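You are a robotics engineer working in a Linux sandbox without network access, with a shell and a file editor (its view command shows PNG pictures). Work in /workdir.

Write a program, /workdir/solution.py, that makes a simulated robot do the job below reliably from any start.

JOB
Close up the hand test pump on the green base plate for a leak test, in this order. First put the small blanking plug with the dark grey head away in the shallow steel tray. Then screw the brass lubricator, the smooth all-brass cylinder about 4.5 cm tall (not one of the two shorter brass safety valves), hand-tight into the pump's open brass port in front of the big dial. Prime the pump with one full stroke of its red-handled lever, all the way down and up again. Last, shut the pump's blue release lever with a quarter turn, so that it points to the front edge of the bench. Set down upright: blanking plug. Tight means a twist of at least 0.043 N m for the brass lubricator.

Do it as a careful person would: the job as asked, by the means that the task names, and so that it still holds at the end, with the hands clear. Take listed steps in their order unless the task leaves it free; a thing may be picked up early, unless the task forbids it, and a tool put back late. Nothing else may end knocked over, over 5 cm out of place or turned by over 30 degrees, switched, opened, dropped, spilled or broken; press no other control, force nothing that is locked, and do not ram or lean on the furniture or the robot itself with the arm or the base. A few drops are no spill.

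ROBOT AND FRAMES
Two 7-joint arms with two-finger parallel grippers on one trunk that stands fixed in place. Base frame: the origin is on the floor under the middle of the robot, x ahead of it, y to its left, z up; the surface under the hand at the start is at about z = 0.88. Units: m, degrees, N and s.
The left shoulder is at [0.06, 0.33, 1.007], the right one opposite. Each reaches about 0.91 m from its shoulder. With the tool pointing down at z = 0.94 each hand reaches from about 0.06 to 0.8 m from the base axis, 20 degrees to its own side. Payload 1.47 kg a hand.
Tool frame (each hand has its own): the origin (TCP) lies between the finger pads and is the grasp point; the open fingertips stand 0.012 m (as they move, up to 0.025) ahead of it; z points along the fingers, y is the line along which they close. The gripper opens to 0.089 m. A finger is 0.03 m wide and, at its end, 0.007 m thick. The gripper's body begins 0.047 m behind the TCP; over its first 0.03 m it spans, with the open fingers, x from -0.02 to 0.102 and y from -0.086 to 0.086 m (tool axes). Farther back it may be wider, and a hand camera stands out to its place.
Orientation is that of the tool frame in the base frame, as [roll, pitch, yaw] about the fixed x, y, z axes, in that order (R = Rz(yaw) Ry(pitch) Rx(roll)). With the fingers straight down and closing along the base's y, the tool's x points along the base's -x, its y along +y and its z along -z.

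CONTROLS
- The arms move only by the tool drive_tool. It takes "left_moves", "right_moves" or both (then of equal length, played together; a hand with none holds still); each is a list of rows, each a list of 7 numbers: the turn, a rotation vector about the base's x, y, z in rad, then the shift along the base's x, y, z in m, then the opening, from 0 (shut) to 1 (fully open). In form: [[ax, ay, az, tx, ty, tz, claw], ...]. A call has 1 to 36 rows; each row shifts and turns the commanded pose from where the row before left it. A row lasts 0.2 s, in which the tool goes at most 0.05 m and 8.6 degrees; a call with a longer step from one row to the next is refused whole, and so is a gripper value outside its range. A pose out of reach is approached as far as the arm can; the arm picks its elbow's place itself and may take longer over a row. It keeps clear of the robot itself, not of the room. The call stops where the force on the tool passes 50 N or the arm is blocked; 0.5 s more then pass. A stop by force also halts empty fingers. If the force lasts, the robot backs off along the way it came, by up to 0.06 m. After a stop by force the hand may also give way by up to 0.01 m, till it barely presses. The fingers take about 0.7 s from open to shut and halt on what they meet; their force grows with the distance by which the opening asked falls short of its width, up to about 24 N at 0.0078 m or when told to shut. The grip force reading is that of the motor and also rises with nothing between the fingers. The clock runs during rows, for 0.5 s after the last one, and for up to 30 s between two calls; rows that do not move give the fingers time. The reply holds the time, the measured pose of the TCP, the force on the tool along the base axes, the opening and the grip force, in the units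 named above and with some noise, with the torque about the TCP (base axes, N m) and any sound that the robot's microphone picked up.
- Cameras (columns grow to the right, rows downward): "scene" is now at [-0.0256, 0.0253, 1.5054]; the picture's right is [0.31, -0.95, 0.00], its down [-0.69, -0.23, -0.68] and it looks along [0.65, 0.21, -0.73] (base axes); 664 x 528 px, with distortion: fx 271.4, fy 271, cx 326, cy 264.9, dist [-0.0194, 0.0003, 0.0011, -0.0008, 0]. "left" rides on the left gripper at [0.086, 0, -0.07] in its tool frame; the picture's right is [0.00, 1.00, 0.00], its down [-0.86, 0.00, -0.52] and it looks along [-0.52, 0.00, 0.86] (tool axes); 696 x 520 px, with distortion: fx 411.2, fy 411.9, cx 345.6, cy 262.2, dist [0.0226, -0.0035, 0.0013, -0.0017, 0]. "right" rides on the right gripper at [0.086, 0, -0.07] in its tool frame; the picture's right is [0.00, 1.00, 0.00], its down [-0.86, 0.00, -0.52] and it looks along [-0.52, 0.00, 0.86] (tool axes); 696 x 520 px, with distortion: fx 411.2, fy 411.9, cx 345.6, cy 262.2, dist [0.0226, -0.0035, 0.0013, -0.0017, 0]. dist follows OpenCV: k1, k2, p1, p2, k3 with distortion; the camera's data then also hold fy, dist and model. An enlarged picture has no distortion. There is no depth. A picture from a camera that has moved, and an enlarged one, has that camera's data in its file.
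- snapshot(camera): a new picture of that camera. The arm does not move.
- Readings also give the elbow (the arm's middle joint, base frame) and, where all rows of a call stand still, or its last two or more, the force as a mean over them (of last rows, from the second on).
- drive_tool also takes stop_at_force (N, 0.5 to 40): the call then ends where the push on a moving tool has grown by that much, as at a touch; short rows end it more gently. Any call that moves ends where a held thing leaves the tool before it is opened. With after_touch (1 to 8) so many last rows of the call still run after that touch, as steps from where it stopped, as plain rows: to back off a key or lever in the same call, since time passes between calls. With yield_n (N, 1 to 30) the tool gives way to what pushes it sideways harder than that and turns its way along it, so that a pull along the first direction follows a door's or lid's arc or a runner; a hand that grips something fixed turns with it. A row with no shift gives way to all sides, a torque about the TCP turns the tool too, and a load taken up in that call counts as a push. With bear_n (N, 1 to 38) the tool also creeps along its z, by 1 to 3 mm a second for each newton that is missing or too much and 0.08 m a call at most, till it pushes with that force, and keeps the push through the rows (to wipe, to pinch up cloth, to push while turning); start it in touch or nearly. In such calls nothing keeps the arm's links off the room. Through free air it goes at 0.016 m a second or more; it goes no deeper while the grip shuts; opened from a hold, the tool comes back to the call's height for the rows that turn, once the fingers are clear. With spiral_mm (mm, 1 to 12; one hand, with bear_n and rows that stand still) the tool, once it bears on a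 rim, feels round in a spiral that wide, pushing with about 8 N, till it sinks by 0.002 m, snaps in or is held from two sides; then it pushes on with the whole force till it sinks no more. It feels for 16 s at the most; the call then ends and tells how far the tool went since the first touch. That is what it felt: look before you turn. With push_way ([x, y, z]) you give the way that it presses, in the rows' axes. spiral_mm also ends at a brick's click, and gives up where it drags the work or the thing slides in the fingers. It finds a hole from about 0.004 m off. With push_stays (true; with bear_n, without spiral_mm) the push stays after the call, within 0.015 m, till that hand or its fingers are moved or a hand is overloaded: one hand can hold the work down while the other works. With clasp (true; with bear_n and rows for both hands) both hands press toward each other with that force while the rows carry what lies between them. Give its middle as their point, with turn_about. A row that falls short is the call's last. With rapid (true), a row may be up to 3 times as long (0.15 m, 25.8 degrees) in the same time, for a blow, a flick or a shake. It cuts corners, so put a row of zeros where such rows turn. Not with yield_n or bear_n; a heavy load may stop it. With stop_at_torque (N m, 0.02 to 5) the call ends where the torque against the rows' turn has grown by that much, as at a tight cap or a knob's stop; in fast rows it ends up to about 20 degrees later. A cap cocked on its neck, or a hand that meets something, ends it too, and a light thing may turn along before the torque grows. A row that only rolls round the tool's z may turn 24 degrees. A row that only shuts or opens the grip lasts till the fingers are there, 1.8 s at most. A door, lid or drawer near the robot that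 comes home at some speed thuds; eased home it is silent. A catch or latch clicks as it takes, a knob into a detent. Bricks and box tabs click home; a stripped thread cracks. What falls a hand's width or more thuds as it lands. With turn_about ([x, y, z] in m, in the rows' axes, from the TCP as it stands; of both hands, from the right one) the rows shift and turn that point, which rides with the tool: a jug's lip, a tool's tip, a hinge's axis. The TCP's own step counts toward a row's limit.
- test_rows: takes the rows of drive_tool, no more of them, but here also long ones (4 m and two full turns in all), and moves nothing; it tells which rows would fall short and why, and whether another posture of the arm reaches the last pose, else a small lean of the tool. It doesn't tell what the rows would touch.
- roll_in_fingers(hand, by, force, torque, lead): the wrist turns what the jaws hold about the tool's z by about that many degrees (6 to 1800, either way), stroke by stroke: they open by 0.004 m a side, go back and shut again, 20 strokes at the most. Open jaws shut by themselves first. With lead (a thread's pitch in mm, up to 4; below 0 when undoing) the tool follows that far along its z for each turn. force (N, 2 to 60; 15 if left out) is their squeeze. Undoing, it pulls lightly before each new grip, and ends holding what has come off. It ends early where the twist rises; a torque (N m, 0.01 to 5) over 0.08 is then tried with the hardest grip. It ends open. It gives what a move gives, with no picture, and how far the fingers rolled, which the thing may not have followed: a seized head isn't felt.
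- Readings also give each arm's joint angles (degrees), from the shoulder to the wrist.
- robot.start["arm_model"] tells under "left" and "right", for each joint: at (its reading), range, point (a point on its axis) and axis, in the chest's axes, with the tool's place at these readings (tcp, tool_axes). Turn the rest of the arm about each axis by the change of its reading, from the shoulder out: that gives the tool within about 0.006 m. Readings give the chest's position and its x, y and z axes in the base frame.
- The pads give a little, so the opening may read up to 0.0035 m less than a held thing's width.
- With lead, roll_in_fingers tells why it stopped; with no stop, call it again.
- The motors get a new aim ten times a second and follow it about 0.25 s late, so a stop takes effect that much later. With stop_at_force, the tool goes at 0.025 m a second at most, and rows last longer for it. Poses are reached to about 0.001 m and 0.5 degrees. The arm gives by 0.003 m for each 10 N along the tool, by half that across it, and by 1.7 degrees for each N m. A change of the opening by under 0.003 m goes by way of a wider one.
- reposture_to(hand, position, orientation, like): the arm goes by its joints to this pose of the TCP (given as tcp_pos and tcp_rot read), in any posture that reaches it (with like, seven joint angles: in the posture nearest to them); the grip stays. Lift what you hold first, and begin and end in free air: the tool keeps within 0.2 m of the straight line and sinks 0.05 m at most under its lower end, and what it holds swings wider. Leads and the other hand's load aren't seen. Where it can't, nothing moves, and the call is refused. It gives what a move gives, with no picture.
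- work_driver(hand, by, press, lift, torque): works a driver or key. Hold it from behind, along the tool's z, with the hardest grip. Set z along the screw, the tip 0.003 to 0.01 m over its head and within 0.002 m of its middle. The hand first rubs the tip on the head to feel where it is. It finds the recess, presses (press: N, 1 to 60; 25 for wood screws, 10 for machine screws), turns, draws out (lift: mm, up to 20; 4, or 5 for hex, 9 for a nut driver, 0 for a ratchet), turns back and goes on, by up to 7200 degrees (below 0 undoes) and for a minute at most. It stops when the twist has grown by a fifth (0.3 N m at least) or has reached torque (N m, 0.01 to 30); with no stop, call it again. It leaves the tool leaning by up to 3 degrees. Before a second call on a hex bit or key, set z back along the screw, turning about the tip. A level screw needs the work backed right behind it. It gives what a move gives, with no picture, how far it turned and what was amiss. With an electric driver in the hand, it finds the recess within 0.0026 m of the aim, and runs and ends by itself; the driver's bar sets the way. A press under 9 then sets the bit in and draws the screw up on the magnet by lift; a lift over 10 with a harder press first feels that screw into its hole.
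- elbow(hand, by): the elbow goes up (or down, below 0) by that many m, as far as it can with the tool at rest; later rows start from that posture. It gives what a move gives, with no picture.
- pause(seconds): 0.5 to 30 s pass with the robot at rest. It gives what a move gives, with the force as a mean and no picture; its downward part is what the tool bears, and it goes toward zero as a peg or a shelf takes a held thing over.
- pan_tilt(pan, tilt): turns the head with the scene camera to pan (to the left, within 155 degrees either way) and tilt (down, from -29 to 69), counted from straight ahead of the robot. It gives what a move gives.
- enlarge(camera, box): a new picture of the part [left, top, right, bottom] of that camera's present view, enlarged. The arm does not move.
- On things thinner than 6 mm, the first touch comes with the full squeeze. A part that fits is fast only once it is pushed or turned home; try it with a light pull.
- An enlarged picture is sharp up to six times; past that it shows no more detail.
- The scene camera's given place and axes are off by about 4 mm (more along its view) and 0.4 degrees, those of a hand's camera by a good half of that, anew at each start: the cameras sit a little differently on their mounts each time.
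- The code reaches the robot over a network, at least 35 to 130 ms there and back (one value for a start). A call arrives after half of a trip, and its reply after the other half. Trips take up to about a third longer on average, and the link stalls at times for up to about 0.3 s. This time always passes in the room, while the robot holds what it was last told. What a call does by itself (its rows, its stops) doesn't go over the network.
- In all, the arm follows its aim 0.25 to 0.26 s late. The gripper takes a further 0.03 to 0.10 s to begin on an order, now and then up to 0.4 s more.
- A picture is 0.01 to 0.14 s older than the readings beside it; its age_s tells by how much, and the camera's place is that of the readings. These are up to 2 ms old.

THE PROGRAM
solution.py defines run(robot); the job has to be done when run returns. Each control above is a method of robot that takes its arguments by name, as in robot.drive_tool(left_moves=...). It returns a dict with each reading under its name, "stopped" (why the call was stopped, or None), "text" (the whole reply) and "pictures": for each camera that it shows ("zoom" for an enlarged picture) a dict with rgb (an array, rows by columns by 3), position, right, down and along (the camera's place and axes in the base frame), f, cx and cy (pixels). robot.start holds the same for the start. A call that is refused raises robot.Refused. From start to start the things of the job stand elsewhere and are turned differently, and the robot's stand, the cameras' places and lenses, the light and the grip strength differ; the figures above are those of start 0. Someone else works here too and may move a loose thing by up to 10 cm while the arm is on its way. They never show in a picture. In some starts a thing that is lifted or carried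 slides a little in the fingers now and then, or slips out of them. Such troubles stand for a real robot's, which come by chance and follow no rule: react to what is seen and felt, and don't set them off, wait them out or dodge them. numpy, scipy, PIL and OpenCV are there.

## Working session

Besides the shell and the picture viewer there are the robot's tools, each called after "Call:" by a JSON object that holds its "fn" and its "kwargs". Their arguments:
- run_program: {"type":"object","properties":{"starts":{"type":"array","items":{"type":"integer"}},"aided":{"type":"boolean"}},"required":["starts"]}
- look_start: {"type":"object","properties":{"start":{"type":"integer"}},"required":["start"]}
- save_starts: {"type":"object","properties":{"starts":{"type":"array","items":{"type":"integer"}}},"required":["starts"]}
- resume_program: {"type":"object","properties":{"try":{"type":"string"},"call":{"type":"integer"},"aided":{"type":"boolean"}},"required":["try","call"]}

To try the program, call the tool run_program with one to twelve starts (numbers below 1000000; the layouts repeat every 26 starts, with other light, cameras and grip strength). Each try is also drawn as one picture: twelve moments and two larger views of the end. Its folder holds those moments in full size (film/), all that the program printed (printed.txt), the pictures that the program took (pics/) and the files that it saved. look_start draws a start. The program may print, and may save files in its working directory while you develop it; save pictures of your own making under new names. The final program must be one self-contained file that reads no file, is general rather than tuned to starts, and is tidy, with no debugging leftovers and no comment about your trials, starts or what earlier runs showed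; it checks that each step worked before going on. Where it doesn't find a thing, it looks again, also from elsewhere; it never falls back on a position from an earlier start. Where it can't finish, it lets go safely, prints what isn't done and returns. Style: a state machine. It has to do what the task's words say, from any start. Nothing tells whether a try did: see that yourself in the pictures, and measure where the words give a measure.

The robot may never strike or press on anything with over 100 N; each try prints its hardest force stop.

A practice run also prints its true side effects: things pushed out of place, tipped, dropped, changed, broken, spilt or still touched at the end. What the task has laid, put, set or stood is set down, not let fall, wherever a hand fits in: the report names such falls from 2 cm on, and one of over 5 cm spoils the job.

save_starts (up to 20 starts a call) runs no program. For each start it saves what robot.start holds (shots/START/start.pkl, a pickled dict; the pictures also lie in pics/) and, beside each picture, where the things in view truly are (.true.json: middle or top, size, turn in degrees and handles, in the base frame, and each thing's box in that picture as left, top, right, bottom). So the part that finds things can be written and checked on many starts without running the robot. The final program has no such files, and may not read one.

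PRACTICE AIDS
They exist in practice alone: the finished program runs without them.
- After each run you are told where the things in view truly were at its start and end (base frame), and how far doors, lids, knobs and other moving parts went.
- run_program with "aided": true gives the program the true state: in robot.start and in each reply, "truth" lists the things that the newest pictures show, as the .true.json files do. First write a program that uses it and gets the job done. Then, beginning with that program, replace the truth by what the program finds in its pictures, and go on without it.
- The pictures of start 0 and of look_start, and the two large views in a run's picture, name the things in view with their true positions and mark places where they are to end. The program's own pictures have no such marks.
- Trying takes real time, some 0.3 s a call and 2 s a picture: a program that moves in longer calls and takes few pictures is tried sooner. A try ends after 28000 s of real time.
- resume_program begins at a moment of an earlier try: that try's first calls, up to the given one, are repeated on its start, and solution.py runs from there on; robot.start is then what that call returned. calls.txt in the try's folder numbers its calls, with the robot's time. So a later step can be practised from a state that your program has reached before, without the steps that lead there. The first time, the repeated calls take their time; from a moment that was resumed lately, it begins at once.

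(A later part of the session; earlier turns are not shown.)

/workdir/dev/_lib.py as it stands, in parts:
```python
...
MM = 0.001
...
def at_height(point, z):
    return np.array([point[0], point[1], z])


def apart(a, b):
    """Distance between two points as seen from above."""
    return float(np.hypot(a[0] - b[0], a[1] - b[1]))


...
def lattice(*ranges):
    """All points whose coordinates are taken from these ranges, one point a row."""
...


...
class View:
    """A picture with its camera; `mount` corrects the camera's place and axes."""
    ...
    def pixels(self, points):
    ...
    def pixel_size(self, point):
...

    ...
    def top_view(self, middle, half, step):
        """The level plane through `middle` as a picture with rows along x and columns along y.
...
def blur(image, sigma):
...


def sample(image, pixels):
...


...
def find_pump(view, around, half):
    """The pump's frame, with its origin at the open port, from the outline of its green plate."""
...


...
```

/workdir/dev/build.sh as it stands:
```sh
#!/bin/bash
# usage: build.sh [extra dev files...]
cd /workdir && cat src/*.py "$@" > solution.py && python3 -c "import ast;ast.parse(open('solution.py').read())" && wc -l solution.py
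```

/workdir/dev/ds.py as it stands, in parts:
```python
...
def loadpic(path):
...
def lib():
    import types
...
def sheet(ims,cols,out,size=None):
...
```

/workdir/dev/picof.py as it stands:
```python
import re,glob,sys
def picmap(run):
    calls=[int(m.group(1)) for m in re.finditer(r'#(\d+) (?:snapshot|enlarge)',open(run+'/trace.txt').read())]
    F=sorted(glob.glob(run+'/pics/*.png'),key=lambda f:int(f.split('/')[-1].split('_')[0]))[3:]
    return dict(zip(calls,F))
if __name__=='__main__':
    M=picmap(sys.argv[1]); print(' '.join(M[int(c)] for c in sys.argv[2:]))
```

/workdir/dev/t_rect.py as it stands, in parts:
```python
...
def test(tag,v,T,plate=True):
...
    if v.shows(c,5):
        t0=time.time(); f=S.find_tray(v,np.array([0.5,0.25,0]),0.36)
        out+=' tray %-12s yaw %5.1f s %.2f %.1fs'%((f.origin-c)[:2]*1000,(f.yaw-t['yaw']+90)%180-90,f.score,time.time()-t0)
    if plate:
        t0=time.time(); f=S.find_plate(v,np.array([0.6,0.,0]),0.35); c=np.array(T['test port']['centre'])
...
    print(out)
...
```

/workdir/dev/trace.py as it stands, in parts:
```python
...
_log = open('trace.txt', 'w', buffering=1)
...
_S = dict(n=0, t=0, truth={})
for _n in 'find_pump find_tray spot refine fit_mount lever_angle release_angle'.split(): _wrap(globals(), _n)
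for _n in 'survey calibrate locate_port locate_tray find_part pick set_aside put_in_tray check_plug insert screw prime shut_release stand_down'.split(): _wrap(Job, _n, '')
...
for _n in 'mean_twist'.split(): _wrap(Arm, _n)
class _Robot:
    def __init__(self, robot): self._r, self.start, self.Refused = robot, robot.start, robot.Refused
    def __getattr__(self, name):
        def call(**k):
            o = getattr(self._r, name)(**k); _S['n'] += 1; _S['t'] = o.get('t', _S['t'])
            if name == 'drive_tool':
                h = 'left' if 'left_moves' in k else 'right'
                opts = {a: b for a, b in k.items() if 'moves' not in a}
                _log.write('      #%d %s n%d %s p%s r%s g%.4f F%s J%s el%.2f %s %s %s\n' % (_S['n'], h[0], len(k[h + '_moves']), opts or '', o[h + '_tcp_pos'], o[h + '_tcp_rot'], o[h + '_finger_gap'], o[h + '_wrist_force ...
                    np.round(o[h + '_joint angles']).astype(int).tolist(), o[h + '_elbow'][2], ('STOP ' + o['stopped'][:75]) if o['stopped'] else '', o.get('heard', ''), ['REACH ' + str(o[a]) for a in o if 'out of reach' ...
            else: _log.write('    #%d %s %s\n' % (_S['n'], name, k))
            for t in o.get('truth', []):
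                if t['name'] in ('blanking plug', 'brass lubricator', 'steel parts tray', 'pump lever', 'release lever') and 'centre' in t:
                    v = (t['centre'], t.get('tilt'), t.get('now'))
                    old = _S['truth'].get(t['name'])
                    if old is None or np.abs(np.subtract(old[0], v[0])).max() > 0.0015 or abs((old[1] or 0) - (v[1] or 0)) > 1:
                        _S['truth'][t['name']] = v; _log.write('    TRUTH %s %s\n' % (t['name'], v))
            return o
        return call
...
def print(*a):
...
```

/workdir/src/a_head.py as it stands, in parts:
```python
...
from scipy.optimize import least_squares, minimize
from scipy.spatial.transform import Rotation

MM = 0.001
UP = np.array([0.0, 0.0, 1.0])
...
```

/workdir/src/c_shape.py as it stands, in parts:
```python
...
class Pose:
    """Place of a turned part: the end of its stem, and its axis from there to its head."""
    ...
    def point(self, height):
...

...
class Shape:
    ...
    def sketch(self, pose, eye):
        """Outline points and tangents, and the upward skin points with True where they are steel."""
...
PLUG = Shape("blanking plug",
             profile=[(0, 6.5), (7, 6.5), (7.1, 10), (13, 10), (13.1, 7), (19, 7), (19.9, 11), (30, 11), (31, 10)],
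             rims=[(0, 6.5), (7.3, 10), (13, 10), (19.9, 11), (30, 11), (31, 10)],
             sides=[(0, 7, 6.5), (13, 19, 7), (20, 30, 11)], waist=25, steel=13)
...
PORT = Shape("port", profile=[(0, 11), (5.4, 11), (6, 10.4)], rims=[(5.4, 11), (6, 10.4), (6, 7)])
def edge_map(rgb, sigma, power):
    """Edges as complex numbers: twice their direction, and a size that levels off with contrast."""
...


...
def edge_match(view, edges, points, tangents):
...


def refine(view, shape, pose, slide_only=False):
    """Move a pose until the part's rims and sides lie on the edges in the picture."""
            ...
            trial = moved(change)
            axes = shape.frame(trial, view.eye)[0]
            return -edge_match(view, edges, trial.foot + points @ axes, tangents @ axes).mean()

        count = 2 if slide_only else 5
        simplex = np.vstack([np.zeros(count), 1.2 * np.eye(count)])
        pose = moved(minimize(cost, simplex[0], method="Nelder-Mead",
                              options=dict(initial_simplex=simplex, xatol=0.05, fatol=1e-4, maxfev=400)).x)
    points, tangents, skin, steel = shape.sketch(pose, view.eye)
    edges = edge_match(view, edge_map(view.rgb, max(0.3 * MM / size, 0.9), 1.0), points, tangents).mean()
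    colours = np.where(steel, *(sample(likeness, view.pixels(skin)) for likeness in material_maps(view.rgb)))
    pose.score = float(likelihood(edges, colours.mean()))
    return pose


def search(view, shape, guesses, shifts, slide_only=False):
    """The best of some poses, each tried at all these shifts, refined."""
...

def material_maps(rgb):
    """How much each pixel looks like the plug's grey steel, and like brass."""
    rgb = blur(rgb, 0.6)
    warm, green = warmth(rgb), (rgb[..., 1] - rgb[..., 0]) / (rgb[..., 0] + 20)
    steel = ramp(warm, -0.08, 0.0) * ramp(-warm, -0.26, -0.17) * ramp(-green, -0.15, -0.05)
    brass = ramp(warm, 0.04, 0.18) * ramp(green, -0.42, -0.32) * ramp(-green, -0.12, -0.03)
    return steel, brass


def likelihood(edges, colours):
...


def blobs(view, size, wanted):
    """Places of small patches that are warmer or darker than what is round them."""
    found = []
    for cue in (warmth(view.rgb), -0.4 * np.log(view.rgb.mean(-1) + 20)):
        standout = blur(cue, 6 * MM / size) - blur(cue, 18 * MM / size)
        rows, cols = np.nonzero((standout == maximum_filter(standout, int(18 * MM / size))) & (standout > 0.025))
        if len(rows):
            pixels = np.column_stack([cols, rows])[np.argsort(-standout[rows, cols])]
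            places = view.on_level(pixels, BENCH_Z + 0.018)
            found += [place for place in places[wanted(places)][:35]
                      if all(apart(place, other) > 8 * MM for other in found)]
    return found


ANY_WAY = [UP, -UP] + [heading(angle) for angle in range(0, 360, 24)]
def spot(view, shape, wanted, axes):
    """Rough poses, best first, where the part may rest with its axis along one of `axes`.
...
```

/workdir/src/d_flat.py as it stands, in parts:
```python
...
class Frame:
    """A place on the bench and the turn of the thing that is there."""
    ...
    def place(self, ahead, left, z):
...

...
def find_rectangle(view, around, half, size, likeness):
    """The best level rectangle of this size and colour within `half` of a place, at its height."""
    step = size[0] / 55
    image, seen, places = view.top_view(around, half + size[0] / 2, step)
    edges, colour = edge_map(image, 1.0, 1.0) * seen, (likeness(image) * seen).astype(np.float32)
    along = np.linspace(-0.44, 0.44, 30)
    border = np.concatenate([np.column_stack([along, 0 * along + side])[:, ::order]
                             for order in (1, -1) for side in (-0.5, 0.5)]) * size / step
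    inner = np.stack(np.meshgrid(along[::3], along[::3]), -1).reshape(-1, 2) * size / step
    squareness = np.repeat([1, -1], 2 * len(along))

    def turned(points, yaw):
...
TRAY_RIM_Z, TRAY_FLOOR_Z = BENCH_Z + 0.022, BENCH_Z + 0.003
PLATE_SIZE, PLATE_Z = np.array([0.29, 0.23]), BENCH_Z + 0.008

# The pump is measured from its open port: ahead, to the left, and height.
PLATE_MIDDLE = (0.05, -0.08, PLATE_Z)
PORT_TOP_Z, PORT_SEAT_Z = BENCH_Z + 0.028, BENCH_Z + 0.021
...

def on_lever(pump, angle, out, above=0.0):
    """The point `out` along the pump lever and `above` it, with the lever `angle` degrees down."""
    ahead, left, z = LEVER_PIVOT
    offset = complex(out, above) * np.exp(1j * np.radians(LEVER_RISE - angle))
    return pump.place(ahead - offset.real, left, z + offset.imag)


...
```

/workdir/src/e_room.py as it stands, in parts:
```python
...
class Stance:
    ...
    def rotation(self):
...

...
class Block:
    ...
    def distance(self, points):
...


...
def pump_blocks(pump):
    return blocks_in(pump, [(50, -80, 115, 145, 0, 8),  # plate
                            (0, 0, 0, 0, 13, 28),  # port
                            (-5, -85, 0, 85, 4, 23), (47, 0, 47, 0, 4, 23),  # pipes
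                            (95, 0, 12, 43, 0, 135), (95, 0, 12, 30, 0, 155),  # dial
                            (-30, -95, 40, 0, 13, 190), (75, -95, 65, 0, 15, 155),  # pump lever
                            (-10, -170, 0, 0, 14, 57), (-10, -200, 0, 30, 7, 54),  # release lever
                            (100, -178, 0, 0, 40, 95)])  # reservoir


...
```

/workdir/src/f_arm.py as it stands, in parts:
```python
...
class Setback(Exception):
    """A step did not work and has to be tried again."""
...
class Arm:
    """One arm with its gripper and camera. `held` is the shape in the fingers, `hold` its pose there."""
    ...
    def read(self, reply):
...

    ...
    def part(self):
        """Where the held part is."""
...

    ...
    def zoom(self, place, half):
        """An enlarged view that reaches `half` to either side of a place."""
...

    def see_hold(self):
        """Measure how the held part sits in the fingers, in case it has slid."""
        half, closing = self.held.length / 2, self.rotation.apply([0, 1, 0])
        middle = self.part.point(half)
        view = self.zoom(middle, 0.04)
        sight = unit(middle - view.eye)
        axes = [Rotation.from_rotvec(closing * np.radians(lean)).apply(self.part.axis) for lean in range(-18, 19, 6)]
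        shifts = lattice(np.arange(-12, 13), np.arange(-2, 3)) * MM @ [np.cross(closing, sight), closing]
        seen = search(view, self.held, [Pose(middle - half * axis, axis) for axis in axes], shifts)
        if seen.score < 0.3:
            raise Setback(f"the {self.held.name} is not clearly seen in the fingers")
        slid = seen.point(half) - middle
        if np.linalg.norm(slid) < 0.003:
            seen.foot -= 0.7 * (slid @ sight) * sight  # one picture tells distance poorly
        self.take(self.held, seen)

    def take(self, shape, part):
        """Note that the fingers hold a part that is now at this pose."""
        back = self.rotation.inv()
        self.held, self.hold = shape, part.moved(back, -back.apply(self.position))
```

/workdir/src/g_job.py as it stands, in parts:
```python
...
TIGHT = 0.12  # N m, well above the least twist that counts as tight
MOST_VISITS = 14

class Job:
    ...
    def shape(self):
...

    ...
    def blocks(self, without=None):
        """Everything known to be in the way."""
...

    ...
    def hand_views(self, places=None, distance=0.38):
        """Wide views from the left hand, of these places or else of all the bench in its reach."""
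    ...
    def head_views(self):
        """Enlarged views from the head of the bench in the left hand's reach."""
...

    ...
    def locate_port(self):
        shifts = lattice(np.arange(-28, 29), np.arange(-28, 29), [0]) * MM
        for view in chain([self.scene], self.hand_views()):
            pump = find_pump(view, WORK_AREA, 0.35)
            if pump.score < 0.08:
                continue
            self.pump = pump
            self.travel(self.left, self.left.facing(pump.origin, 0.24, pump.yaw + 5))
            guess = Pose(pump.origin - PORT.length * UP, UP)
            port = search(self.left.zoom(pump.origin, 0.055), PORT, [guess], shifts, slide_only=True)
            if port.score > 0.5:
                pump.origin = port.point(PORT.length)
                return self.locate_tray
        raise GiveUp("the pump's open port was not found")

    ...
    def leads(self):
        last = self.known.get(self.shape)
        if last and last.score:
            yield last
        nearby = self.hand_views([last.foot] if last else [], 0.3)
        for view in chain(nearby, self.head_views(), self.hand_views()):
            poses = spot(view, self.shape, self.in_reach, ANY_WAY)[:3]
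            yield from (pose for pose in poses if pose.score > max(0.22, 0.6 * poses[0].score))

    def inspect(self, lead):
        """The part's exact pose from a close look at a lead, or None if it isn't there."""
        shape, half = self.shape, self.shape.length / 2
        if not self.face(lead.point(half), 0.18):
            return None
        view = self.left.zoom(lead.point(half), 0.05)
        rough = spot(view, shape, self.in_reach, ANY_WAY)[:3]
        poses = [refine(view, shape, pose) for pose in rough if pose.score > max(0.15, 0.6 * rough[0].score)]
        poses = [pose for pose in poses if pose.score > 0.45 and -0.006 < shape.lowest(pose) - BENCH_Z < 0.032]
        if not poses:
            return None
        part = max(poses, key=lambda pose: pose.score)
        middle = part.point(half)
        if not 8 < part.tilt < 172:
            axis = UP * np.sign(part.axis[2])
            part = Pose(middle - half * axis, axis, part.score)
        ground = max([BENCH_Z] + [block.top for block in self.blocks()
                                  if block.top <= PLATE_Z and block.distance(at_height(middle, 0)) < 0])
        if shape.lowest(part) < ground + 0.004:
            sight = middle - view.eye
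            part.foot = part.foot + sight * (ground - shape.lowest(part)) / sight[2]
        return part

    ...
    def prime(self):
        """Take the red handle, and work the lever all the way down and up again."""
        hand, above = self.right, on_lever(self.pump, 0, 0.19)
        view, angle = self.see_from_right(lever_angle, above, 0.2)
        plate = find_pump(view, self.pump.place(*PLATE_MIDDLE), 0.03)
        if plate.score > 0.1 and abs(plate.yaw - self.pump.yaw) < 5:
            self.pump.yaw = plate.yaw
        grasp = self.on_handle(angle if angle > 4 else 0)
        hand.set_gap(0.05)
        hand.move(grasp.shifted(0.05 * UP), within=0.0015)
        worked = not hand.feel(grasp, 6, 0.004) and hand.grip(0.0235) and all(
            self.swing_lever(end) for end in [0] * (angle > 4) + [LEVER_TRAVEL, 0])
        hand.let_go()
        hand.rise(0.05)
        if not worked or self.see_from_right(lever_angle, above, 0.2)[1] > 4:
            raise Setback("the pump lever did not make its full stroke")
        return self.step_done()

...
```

View /workdir/view/m1.png

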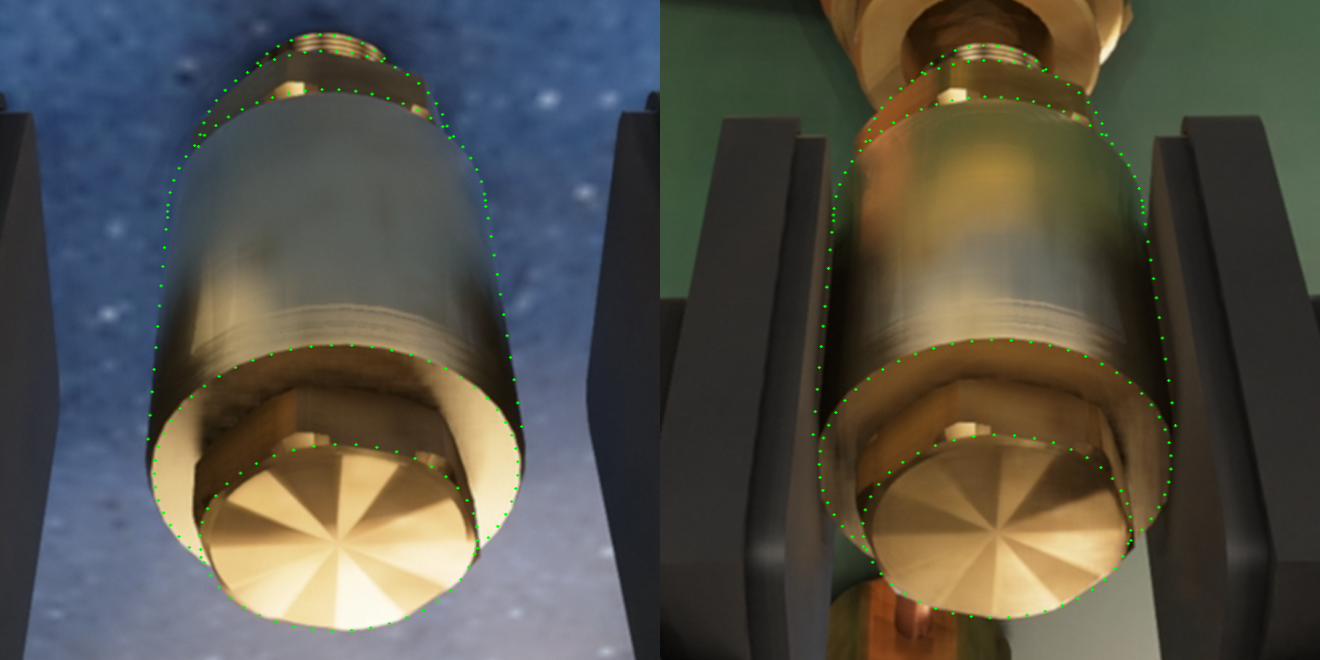

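```bash
cd /workdir && awk '/set_aside  call 189/{f=1} f' runs/011_start0/trace.txt | grep -v -E '^      #[0-9]+ [lr] n[0-9]+  p.*el[0-9.]+ +$' | grep -v -E 'enlarge|snapshot|spot ->|refine|stop_at_force.: (4|2.5)|stop_at_torque.*el[0-9.]+ +$' | sed -E 's/ J\[[^]]*\] el[0-9.]+//; s/stopped in //' | cut -c1-170 | head -130
```

```text
== set_aside  call 189 t 349
  aside_stance -> St([0.4041, 0.2454, 0.914] y30 p18.1)
      #190 l n2  p[0.4035, 0.246, 0.9489] r[179.9, -18.4, -150.2] g0.0000 F[0.3, 0.1, 0.2] STOP row 2 (left hand): the held thing left the tool; the commanded p  
    TRUTH brass lubricator ([0.414, 0.263, 0.892], 90, None)
>> Setback: the lubricator slipped out of the fingers.
== find_part  call 190 t 351
  inspect -> Pose([0.3972, 0.2475, 0.8915] t88 h42 s0.68)
== pick  call 195 t 357
  best_grasp -> Grasp(St([0.4229, 0.2708, 0.9125] y222 p-34.3) w0.024)
>> Setback: the lubricator was not where the fingers expected it.
== find_part  call 202 t 373
  inspect -> Pose([0.3974, 0.2475, 0.8915] t88 h42 s0.68)
== pick  call 205 t 380
  best_grasp -> Grasp(St([0.4253, 0.2727, 0.91] y42 p53.9) w0.024)
== set_aside  call 213 t 394
  aside_stance -> St([0.3861, 0.2745, 0.9185] y37 p-34.5)
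    TRUTH brass lubricator ([0.399, 0.286, 0.937], 2, None)
  aside_stance -> St([0.3848, 0.2738, 0.9172] y37 p-37.2)
    TRUTH brass lubricator ([0.399, 0.286, 0.909], 1, None)
    TRUTH brass lubricator ([0.4, 0.285, 0.903], 1, None)
== find_part  call 220 t 410
  inspect -> Pose([0.4, 0.2853, 0.88] t0 h0 s0.71)
== pick  call 223 t 413
  best_grasp -> Grasp(St([0.4, 0.2853, 0.922] y38 p0.0) w0.024)
== insert  call 229 t 423
      #230 l n27  p[0.4454, 0.2527, 0.955] r[179.9, 0.0, -148.9] g0.0000 F[0.0, 0.1, -0.6] STOP row 9 (left hand): the held thing left the tool; the commanded p  
    TRUTH brass lubricator ([0.432, 0.251, 0.892], 90, None)
>> Setback: the lubricator slipped out of the fingers.
== find_part  call 230 t 426
  inspect -> Pose([0.4204, 0.2698, 0.8916] t89 h-57 s0.63)
== pick  call 235 t 432
  best_grasp -> Grasp(St([0.4393, 0.2406, 0.9124] y123 p-34.4) w0.024)
>> Setback: the lubricator was not where the fingers expected it.
== find_part  call 243 t 445
  inspect -> Pose([0.4205, 0.2698, 0.8916] t88 h-57 s0.63)
== pick  call 246 t 450
  best_grasp -> Grasp(St([0.441, 0.2382, 0.91] y-57 p54.0) w0.024)
== set_aside  call 254 t 468
  aside_stance -> St([0.3792, 0.2311, 0.9181] y30 p-34.5)
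    TRUTH brass lubricator ([0.402, 0.236, 0.938], 41, None)
      #256 l n28  p[0.3966, 0.2319, 0.9618] r[-179.7, 9.1, -71.7] g0.0000 F[0.4, -0.4, -0.1] STOP row 11 (left hand): the held thing left the tool; the commanded   
    TRUTH brass lubricator ([0.396, 0.277, 0.892], 90, None)
>> Setback: the lubricator slipped out of the fingers.
== find_part  call 256 t 480
  inspect -> Pose([0.4119, 0.261, 0.8916] t89 h135 s0.68)
== pick  call 261 t 487
  best_grasp -> Grasp(St([0.3876, 0.2858, 0.9124] y315 p-34.4) w0.024)
>> Setback: the lubricator was not where the fingers expected it.
== find_part  call 270 t 506
  inspect -> Pose([0.4119, 0.2609, 0.8917] t89 h134 s0.68)
== pick  call 274 t 517
  best_grasp -> Grasp(St([0.3856, 0.2879, 0.9098] y134 p54.2) w0.024)
== set_aside  call 282 t 531
  aside_stance -> St([0.3708, 0.2791, 0.9186] y38 p-34.5)
    TRUTH brass lubricator ([0.387, 0.291, 0.938], 1, None)
  aside_stance -> St([0.3701, 0.2782, 0.9183] y38 p-36.5)
    TRUTH brass lubricator ([0.385, 0.29, 0.938], 1, None)
    TRUTH brass lubricator ([0.385, 0.29, 0.909], 1, None)
    TRUTH brass lubricator ([0.386, 0.29, 0.903], 1, None)
== find_part  call 290 t 550
  inspect -> Pose([0.3862, 0.2902, 0.88] t0 h0 s0.73)
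== pick  call 293 t 553
  best_grasp -> Grasp(St([0.3862, 0.2902, 0.922] y38 p0.0) w0.024)
== insert  call 299 t 563
      #300 l n28  p[0.4126, 0.2738, 0.9545] r[180.0, 0.0, -145.4] g0.0000 F[-0.8, -0.5, -0.1] STOP row 7 (left hand): the held thing left the tool; the commanded p  
>> Setback: the lubricator slipped out of the fingers.
== find_part  call 300 t 565
  inspect -> Pose([0.3857, 0.2899, 0.88] t0 h0 s0.74)
== pick  call 305 t 572
  best_grasp -> Grasp(St([0.3857, 0.2899, 0.922] y38 p0.0) w0.024)
== insert  call 311 t 582
    TRUTH brass lubricator ([0.594, 0.066, 0.943], 0, None)
    TRUTH brass lubricator ([0.593, 0.066, 0.938], 1, None)
    TRUTH brass lubricator ([0.594, 0.065, 0.936], 0, None)
      #318 l n16 {'stop_at_force': 3} p[0.5949, 0.0649, 0.9457] r[-179.9, 0.7, -175.6] g0.0233 F[-0.9, -0.2, 0.7] STOP row 14 (left hand): the force on the tool changed b
    TRUTH brass lubricator ([0.595, 0.065, 0.925], 0, None)
== screw  call 319 t 598
  sits_in_port -> True
      #397 l n11 {'stop_at_torque': 0.1} p[0.5939, 0.0644, 0.9447] r[179.8, -0.2, -157.3] g0.0237 F[-1.6, 0.0, -0.1] STOP row 2 (left hand): the torque grew by the amount
  mean_twist -> -0.005
    TRUTH brass lubricator ([0.595, 0.065, 0.923], 0, None)
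  mean_twist -> 0.062
  mean_twist -> 0.247
  tighten -> True
  sits_in_port -> True
>> Done: lubricator screwed in hand-tight.
== prime  call 419 t 760
  lever_angle -> 0.000
  find_pump -> Frame([0.5878, 0.0562, 0.908] y1.6 s0.27)
      #426 r n13 {'stop_at_force': 6} p[0.5615, -0.031, 1.0502] r[-180.0, -5.0, -178.0] g0.0498 F[0.7, 0.6, 1.0]   
    TRUTH pump lever ([0.576, -0.03, 0.965], None, 25.7)
      #429 r n21 {'stop_at_force': 8} p[0.5483, -0.0303, 0.9575] r[179.1, 26.6, -179.8] g0.0241 F[-3.5, 1.4, 1.5] STOP row 13 (right hand): the force on the tool changed 
    TRUTH pump lever ([0.577, -0.03, 0.954], None, 29.7)
  swing_lever -> True
    TRUTH pump lever ([0.581, -0.03, 1.023], None, 3.9)
      #431 r n21 {'stop_at_force': 8} p[0.5617, -0.03, 1.0501] r[-179.5, -6.9, -178.2] g0.0245 F[-1.4, 3.2, 1.0] STOP row 13 (right hand): the force on the tool changed b
    TRUTH pump lever ([0.584, -0.03, 1.033], None, 0.0)
  swing_lever -> True
  lever_angle -> 1.000
>> Done: pump primed with one full stroke.
== shut_release  call 437 t 797
  release_angle -> 88.486
      #443 r n9 {'stop_at_force': 6} p[0.6235, -0.1487, 0.9463] r[179.8, -0.3, -177.9] g0.0001 F[0.2, 0.2, 0.2]   
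    TRUTH release lever ([0.562, -0.117, 0.929], None, 26.1)
      #445 r n32 {'stop_at_force': 6} p[0.5516, -0.1244, 0.9467] r[179.8, -0.2, -177.9] g0.0001 F[1.1, -1.2, -0.1] STOP row 24 (right hand): the force on the tool changed
    TRUTH release lever ([0.559, -0.105, 0.929], None, -0.0)
== shut_release  call 447 t 821
  release_angle -> -2.061
>> Done: release lever shut.
== check_plug  call 451 t 827
  inspect -> Pose([0.5745, 0.211, 0.88] t0 h0 s0.75)
  find_tray -> Frame([0.5801, 0.2101, 0.902] y-0.0 s0.84)
>> Done: blanking plug seen in the tray at the end.
== stand_down  call 456 t 835
```

```bash
cd /workdir && cat > dev/t_plate.py <<'E'
from ds import *
from picof import picmap
S=lib(); np.set_printoptions(precision=4,suppress=True)
M=picmap('/workdir/runs/011_start0'); ims=[]
F=[f for f in M.values() if 'right' in f]
for f in [F[0],F[2],'/workdir/runs/007_start0/pics/003_right.png']:
    v=S.View(loadpic(f)); mid=np.array([0.645,-0.015,0.888])
    im,seen,pl=v.top_view(mid,0.2,0.0009)
    im=(im*seen[...,None])[...,::-1].astype(np.uint8).copy()
    px=lambda p:(int((p[1]-pl[0,0,1])/0.0009),int((p[0]-pl[0,0,0])/0.0009))
    cv2.rectangle(im,px(mid-[0.115,0.145,0]),px(mid+[0.115,0.145,0]),(0,255,255),1); ims.append(im)
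    print(S.find_pump(v,mid,0.03))
sheet(ims,3,'/workdir/view/m1.png')
E
cd dev && timeout 100 python3 -u t_plate.py
```

```text
Frame(origin=array([0.5891, 0.0563, 0.908 ]), yaw=np.float64(1.240608138972192), score=np.float64(0.26757671870725885))
Frame(origin=array([ 0.735, -0.008,  0.908]), yaw=np.float64(-87.25810837558802), score=np.float64(0.1850247240184982))
Frame(origin=array([0.5898, 0.0561, 0.908 ]), yaw=np.float64(0.060954997132284916), score=np.float64(0.28122500555941365))
```

View /workdir/view/m1.png

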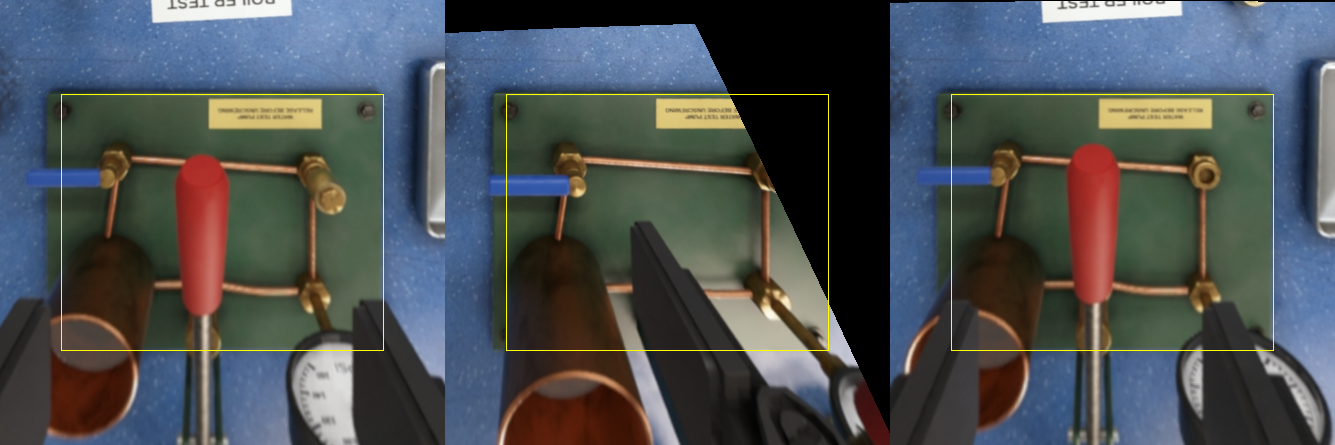

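```bash
cd /workdir && python3 - <<'E'
p='src/d_flat.py'; s=open(p).read()
s=s.replace("np.array([0.29, 0.23])","np.array([0.3, 0.23])").replace("PLATE_MIDDLE = (0.05, -0.08, PLATE_Z)","PLATE_MIDDLE = (0.05, -0.085, PLATE_Z)")
s=s.replace('''    step = size[0] / 55
''','''    step = min(size[0] / 55, half / 15)
''')
open(p,'w').write(s)
p='src/e_room.py'; s=open(p).read()
s=s.replace("(50, -80, 115, 145, 0, 8)","(50, -85, 115, 150, 0, 8)")
open(p,'w').write(s)

p='src/c_shape.py'; s=open(p).read()
a=s.index("    points, tangents, skin, steel = shape.sketch(pose, view.eye)\n    edges = edge_match(view, edge_map"); b=s.index("def material_maps(rgb):")
s=s[:a]+'''    edges = edge_map(view.rgb, max(0.3 * MM / size, 0.9), 1.0)
    pose.score = float(edge_match(view, edges, *shape.sketch(pose, view.eye)[:2]).mean())
    return pose


def best_shift(view, shape, poses, shifts):
    """Each of the poses, moved by whichever of the shifts suits the edges in the picture best."""
    edges = edge_map(view.rgb, max(0.4 * MM / view.pixel_size(poses[0].foot), 0.9), 1.0)
    for pose in poses:
        points, tangents = shape.sketch(pose, view.eye)[:2]
        scores = edge_match(view, edges, points + shifts[:, None], tangents).mean(1)
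        yield Pose(pose.foot + shifts[scores.argmax()], pose.axis, scores.max())


'''+s[b:]
s=s.replace('''def blobs(view, size, wanted):''','''def with_colours(view, shape, pose):
    """The pose, scored also by whether its upward faces have the part's colours."""
    skin, steel = shape.sketch(pose, view.eye)[2:]
    colours = np.where(steel, *(sample(likeness, view.pixels(skin)) for likeness in material_maps(view.rgb)))
    return Pose(pose.foot, pose.axis, float(likelihood(pose.score, colours.sum() / max(len(skin), 1))))


def blobs(view, size, wanted):''')
open(p,'w').write(s)

p='src/f_arm.py'; s=open(p).read()
a=s.index('    def see_hold(self):'); b=s.index('    def take(self')
s=s[:a]+'''    def see_hold(self):
        """Measure how the held part sits in the fingers, in case it has slid."""
        before, waist = self.part, self.held.waist
        middle = before.point(waist)
        view = self.zoom(middle, 0.04)
        leans = [self.rotation.apply([0, np.radians(lean), 0]) for lean in (0, -5, 5, -10, 10, -16, 16)]
        axes = Rotation.from_rotvec(leans).apply(before.axis)
        slides = self.rotation.apply(lattice(np.arange(-9, 10), [-1, 0, 1], np.arange(-7, 13)) * MM)
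        level, *leant = best_shift(view, self.held, [Pose(middle - waist * axis, axis) for axis in axes], slides)
        starts = [before, level] + sorted(leant, key=lambda pose: -pose.score)[:2]
        seen = max((refine(view, self.held, start) for start in starts),
                   key=lambda pose: pose.score - 0.4 * np.linalg.norm(pose.axis - before.axis))
        if seen.score < 0.35:
            raise Setback(f"the {self.held.name} is not clearly seen in the fingers")
        self.take(self.held, seen)

'''+s[b:]
open(p,'w').write(s)

p='src/g_job.py'; s=open(p).read()
s=s.replace('''            port = search(self.left.zoom(pump.origin, 0.055), PORT, [guess], shifts, slide_only=True)
''','''            close = self.left.zoom(pump.origin, 0.055)
            port = refine(close, PORT, next(best_shift(close, PORT, [guess], shifts)), slide_only=True)
''')
s=s.replace('''        poses = [refine(view, shape, pose) for pose in rough if pose.score > max(0.15, 0.6 * rough[0].score)]
''','''        poses = [with_colours(view, shape, refine(view, shape, pose))
                 for pose in rough if pose.score > max(0.15, 0.6 * rough[0].score)]
''')
s=s.replace("block.distance(at_height(middle, 0)) < 0])","block.distance(at_height(middle, 0)) <= 0])")
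s=s.replace('''        nearby = self.hand_views([last.foot] if last else [], 0.3)
        for view in chain(nearby, self.head_views(), self.hand_views()):
            poses = spot(view, self.shape, self.in_reach, ANY_WAY)[:3]
            yield from (pose for pose in poses if pose.score > max(0.22, 0.6 * poses[0].score))
''','''        others = [block for block in self.blocks(without=self.shape) if block.top > TRAY_RIM_Z]

        def promise(pose):
            middle = pose.point(self.shape.length / 2)
            taken = any(block.distance(middle) < 0.003 for block in others)
            return pose.score - 0.2 * taken - (0.6 * apart(middle, last.foot) if last else 0)

        nearby = self.hand_views([last.foot] if last else [], 0.3)
        for view in chain(nearby, self.head_views(), self.hand_views()):
            poses = [pose for pose in spot(view, self.shape, self.in_reach, ANY_WAY) if pose.score > 0.24]
            yield from sorted(poses, key=promise, reverse=True)[:3]
''')
s=s.replace("MOST_VISITS = 14","MOST_VISITS = 30")
open(p,'w').write(s)

p='dev/trace.py'; s=open(p).read()
s=s.replace("'find_pump find_tray spot refine fit_mount","'find_pump find_tray spot refine with_colours fit_mount")
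s=s.replace("class _Robot:","""_see = Arm.see_hold
def _see_hold(self):
    b = self.hold; _see(self); a = self.hold; c = self.part.point(self.held.length / 2 + 0.0003); t = _S.get('now', {}).get('blanking plug' if self.held is PLUG else 'brass lubricator')
    _log.write('  HOLD %s slid %s lean %.1f->%.1f s%.2f tilt %.1f | truth err %s tilt %s\\n' % (self.held.name[:5], np.round((a.point(self.held.waist) - b.point(self.held.waist)) * 1000, 1).tolist(), np.degrees(np.arctan2(b.axis[0], -b.axis[2])), self.upright_pitch or 0, a.score, self.part.tilt, t and np.round((c - t[0]) * 1000, 1).tolist(), t and t[1]))
Arm.see_hold = _see_hold
class _Robot:""")
s=s.replace("                    old = _S['truth']","                    _S.setdefault('now', {})[t['name']] = v\n                    old = _S['truth']")
open(p,'w').write(s)
E
cat > dev/t_hold.py <<'E'
from ds import *
from picof import picmap
import re,time
S=lib(); np.set_printoptions(precision=4,suppress=True)
run='/workdir/runs/011_start0'; M=picmap(run); m=np.array([-0.0033, 0.0021, 0.0003, -0.0001, -0.0068, 0.0044])
T=open(run+'/trace.txt').read()
for c in (149,158,163,166,171,176,181):
    if c not in M: continue
    last=[x for x in re.finditer(r'#(\d+) l .*?p(\[.*?\]) r(\[.*?\])',T) if int(x.group(1))<c][-1]
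    a=S.Arm.__new__(S.Arm); a.position=np.array(eval(last.group(2))); a.rotation=S.Rotation.from_euler('xyz',eval(last.group(3)),degrees=True)
    a.held=S.LUBRICATOR; a.hold=S.Pose(np.array([0,0,0.042]),-S.UP); a.zoom=lambda *k:S.View(loadpic(M[c]),m)
    t=time.time(); a.see_hold(); print(c,a.hold,'%.1f'%a.upright_pitch,'%.1fs'%(time.time()-t))
E
cd dev && timeout 100 python3 -u t_plate.py;  timeout 200 python3 -u t_hold.py; timeout 300 python3 -u t_rect.py | tail -32
```

```text
Frame(origin=array([0.5892, 0.0628, 0.908 ]), yaw=np.float64(0.8949952210786165), score=np.float64(0.30855666300049656))
Frame(origin=array([0.5954, 0.0581, 0.908 ]), yaw=np.float64(-0.7281683831279793), score=np.float64(0.149440265109164))
Frame(origin=array([0.5899, 0.0623, 0.908 ]), yaw=np.float64(-0.2647624350025808), score=np.float64(0.296901759100535))
149 Pose(foot=array([-0.0007, -0.0004,  0.0465]), axis=array([-0.0078,  0.0011, -1.    ]), score=0.6130427008004953) -0.4 3.0s
158 Pose(foot=array([-0.0012, -0.0002,  0.0471]), axis=array([-0.0081,  0.0036, -1.    ]), score=0.5910042838674078) -0.5 3.4s
166 Pose(foot=array([-0.0009, -0.0007,  0.0468]), axis=array([ 0.0114,  0.0032, -0.9999]), score=0.7005411795820057) 0.7 3.2s
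171 Pose(foot=array([-0.0007, -0.0002,  0.0461]), axis=array([ 0.0137,  0.0058, -0.9999]), score=0.7005226102646237) 0.8 2.9s
176 Pose(foot=array([-0.0007, -0.0007,  0.0466]), axis=array([ 0.0128,  0.0042, -0.9999]), score=0.7028873094642193) 0.7 3.1s
181 Pose(foot=array([-0.0006, -0.0007,  0.0462]), axis=array([ 0.0107,  0.0037, -0.9999]), score=0.7292632188305033) 0.6 3.2sTraceback (most recent call last):
  File "/workdir/dev/t_rect.py", line 14, in <module>
    if sys.argv[1]=='shots':
       ~~~~~~~~^^^
IndexError: list index out of range
```

```bash
cd /workdir && python3 - <<'E'
p='src/d_flat.py'; s=open(p).read()
s=s.replace('''    step = min(size[0] / 55, half / 15)
''','''    step = size[0] / 55
''')
s=s.replace('''def on_lever(''','''def pump_yaw(view, pump):
    """The pump's turn, measured more exactly along the front edge of its plate."""
    left, ahead = np.arange(-0.2, 0.04, 0.004), np.arange(-0.085, -0.05, 0.0003)
    points = [[pump.place(x, y, PLATE_Z) for x in ahead] for y in left]
    greenness = sample(blur(view.rgb[..., 1] - view.rgb[..., 2], 1.2), view.pixels(points))
    edge = ahead[np.gradient(greenness, axis=1).argmax(1)]
    slope, _, low, high = theilslopes(edge, left)
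    return pump.yaw - np.degrees(np.arctan(slope)) if high - low < 0.01 else pump.yaw


def on_lever(''')
open(p,'w').write(s)
p='src/a_head.py'; s=open(p).read()
s=s.replace("import Rotation\n","import Rotation\nfrom scipy.stats import theilslopes\n")
open(p,'w').write(s)
p='src/g_job.py'; s=open(p).read()
s=s.replace('''        plate = find_pump(view, self.pump.place(*PLATE_MIDDLE), 0.03)
        if plate.score > 0.1 and abs(plate.yaw - self.pump.yaw) < 5:
            self.pump.yaw = plate.yaw
''','''        self.pump.yaw = pump_yaw(view, self.pump)
''')
open(p,'w').write(s)
p='dev/trace.py'; s=open(p).read()
s=s.replace("fit_mount lever","fit_mount pump_yaw lever")
open(p,'w').write(s)
p='dev/t_plate.py'; s=open(p).read()
s=s.replace("print(S.find_pump(v,mid,0.03))","print([S.pump_yaw(v,S.Frame(np.array([0.595,0.065,0.908]),y)) for y in (-2,0,2)])")
open(p,'w').write(s)
E
cd dev && timeout 100 python3 -u t_plate.py; sed -i 's/S.find_plate/S.find_pump/g' t_rect.py; cat t_rect.py
```

```text
[np.float64(-0.19126067750796794), np.float64(-0.08769755321856064), np.float64(-0.14758542829846366)]
[np.float64(-0.01747613891565658), np.float64(0.0), 2]
[-2, np.float64(0.0), 2]
from ds import *
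from truth import truth
import time
S=lib(); np.set_printoptions(precision=0,suppress=True,linewidth=200)
def test(tag,v,T,plate=True):
    out=tag; t=dict(T['steel parts tray_top']); t['yaw']+=90; c=np.array(t['top'])
    if v.shows(c,5):
        t0=time.time(); f=S.find_tray(v,np.array([0.5,0.25,0]),0.36)
        out+=' tray %-12s yaw %5.1f s %.2f %.1fs'%((f.origin-c)[:2]*1000,(f.yaw-t['yaw']+90)%180-90,f.score,time.time()-t0)
    if plate:
        t0=time.time(); f=S.find_pump(v,np.array([0.6,0.,0]),0.35); c=np.array(T['test port']['centre'])
        out+=' | port %s yaw %.1f s %.2f %.1fs'%((f.place(-0.05,0.08,0)-c)[:2]*1000,f.yaw,f.score,time.time()-t0)
    print(out)
if sys.argv[1]=='shots':
  for s in range(0,26):
    test('%2d'%s,S.View(loadpic(f'/workdir/shots/{s}/pics/000_{sys.argv[2]}.png')),truth(s),sys.argv[2]=='scene')
else:
  for run in sorted(glob.glob('/workdir/runs/01[01]_*')):
    for l in dataset(run):
        if l['tag'].split()[0] in('scenezoom','scene','tray'): test(run[-2:]+' %-10s'%l['tag'][:12],S.View(loadpic(l['file'])),l['truth'],l['tag']!='tray')
```

```bash
cd /workdir && python3 - <<'E'
p='src/d_flat.py'; s=open(p).read()
s=s.replace("blur(view.rgb[..., 1] - view.rgb[..., 2], 1.2)","blur(view.rgb[..., 1] - view.rgb[..., [0, 2]].max(-1), 1.2)")
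open(p,'w').write(s)
p='dev/t_rect.py'; s=open(p).read()
s=s.replace("f.place(-0.05,0.08,0)","f.origin").replace("01[01]_*","010_*")
open(p,'w').write(s)
E
cd dev && timeout 100 python3 -u t_plate.py; timeout 300 python3 -u t_rect.py shots scene | cut -c50-; cd .. ; dev/build.sh dev/trace.py
```

```text
[np.float64(-0.09084756700365926), np.float64(0.0), np.float64(-0.14758542829846366)]
[np.float64(0.06811562314394637), np.float64(0.0), 2]
[np.float64(0.05005318251243107), np.float64(0.0), np.float64(0.04749095060042818)]
 [-12.   4.] yaw 0.7 s 0.31 0.6s
 [-14.  16.] yaw 0.9 s 0.34 0.7s
 [-4. -2.] yaw -1.9 s 0.23 0.5s
 [-10.   4.] yaw -0.3 s 0.41 0.8s
 [-10.  -2.] yaw -0.2 s 0.35 0.7s
 [ 5. 11.] yaw 0.1 s 0.33 0.8s
 [2. 0.] yaw -1.5 s 0.35 0.8s
 [ 5. -1.] yaw -0.0 s 0.31 0.7s
 [-18.  10.] yaw 0.7 s 0.36 0.8s
 [-1.  3.] yaw -0.9 s 0.31 0.7s
 [-13.  -1.] yaw 0.3 s 0.31 0.7s
 [-5.  4.] yaw 0.0 s 0.37 0.7s
 [6. 4.] yaw -0.0 s 0.30 0.7s
 [-11.  -7.] yaw -1.5 s 0.15 0.7s
 [-3. -6.] yaw 1.0 s 0.31 0.7s
 [9. 4.] yaw 0.5 s 0.33 0.7s
 [-17.   1.] yaw -1.2 s 0.38 0.7s
 [-17.   4.] yaw -0.3 s 0.32 0.7s
 [-14.   8.] yaw 0.9 s 0.31 0.8s
 [-5.  8.] yaw -0.1 s 0.34 0.7s
 [ 0. 10.] yaw -1.2 s 0.33 0.7s
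t [-4.  7.] yaw 0.0 s 0.32 0.6s
 [-0.  5.] yaw 0.1 s 0.36 0.6s
 [ 5. 10.] yaw 0.4 s 0.34 0.6s
 [-2. 12.] yaw -1.5 s 0.20 0.7s
 [-14.  -4.] yaw 1.0 s 0.32 0.7s
1503 solution.py
```

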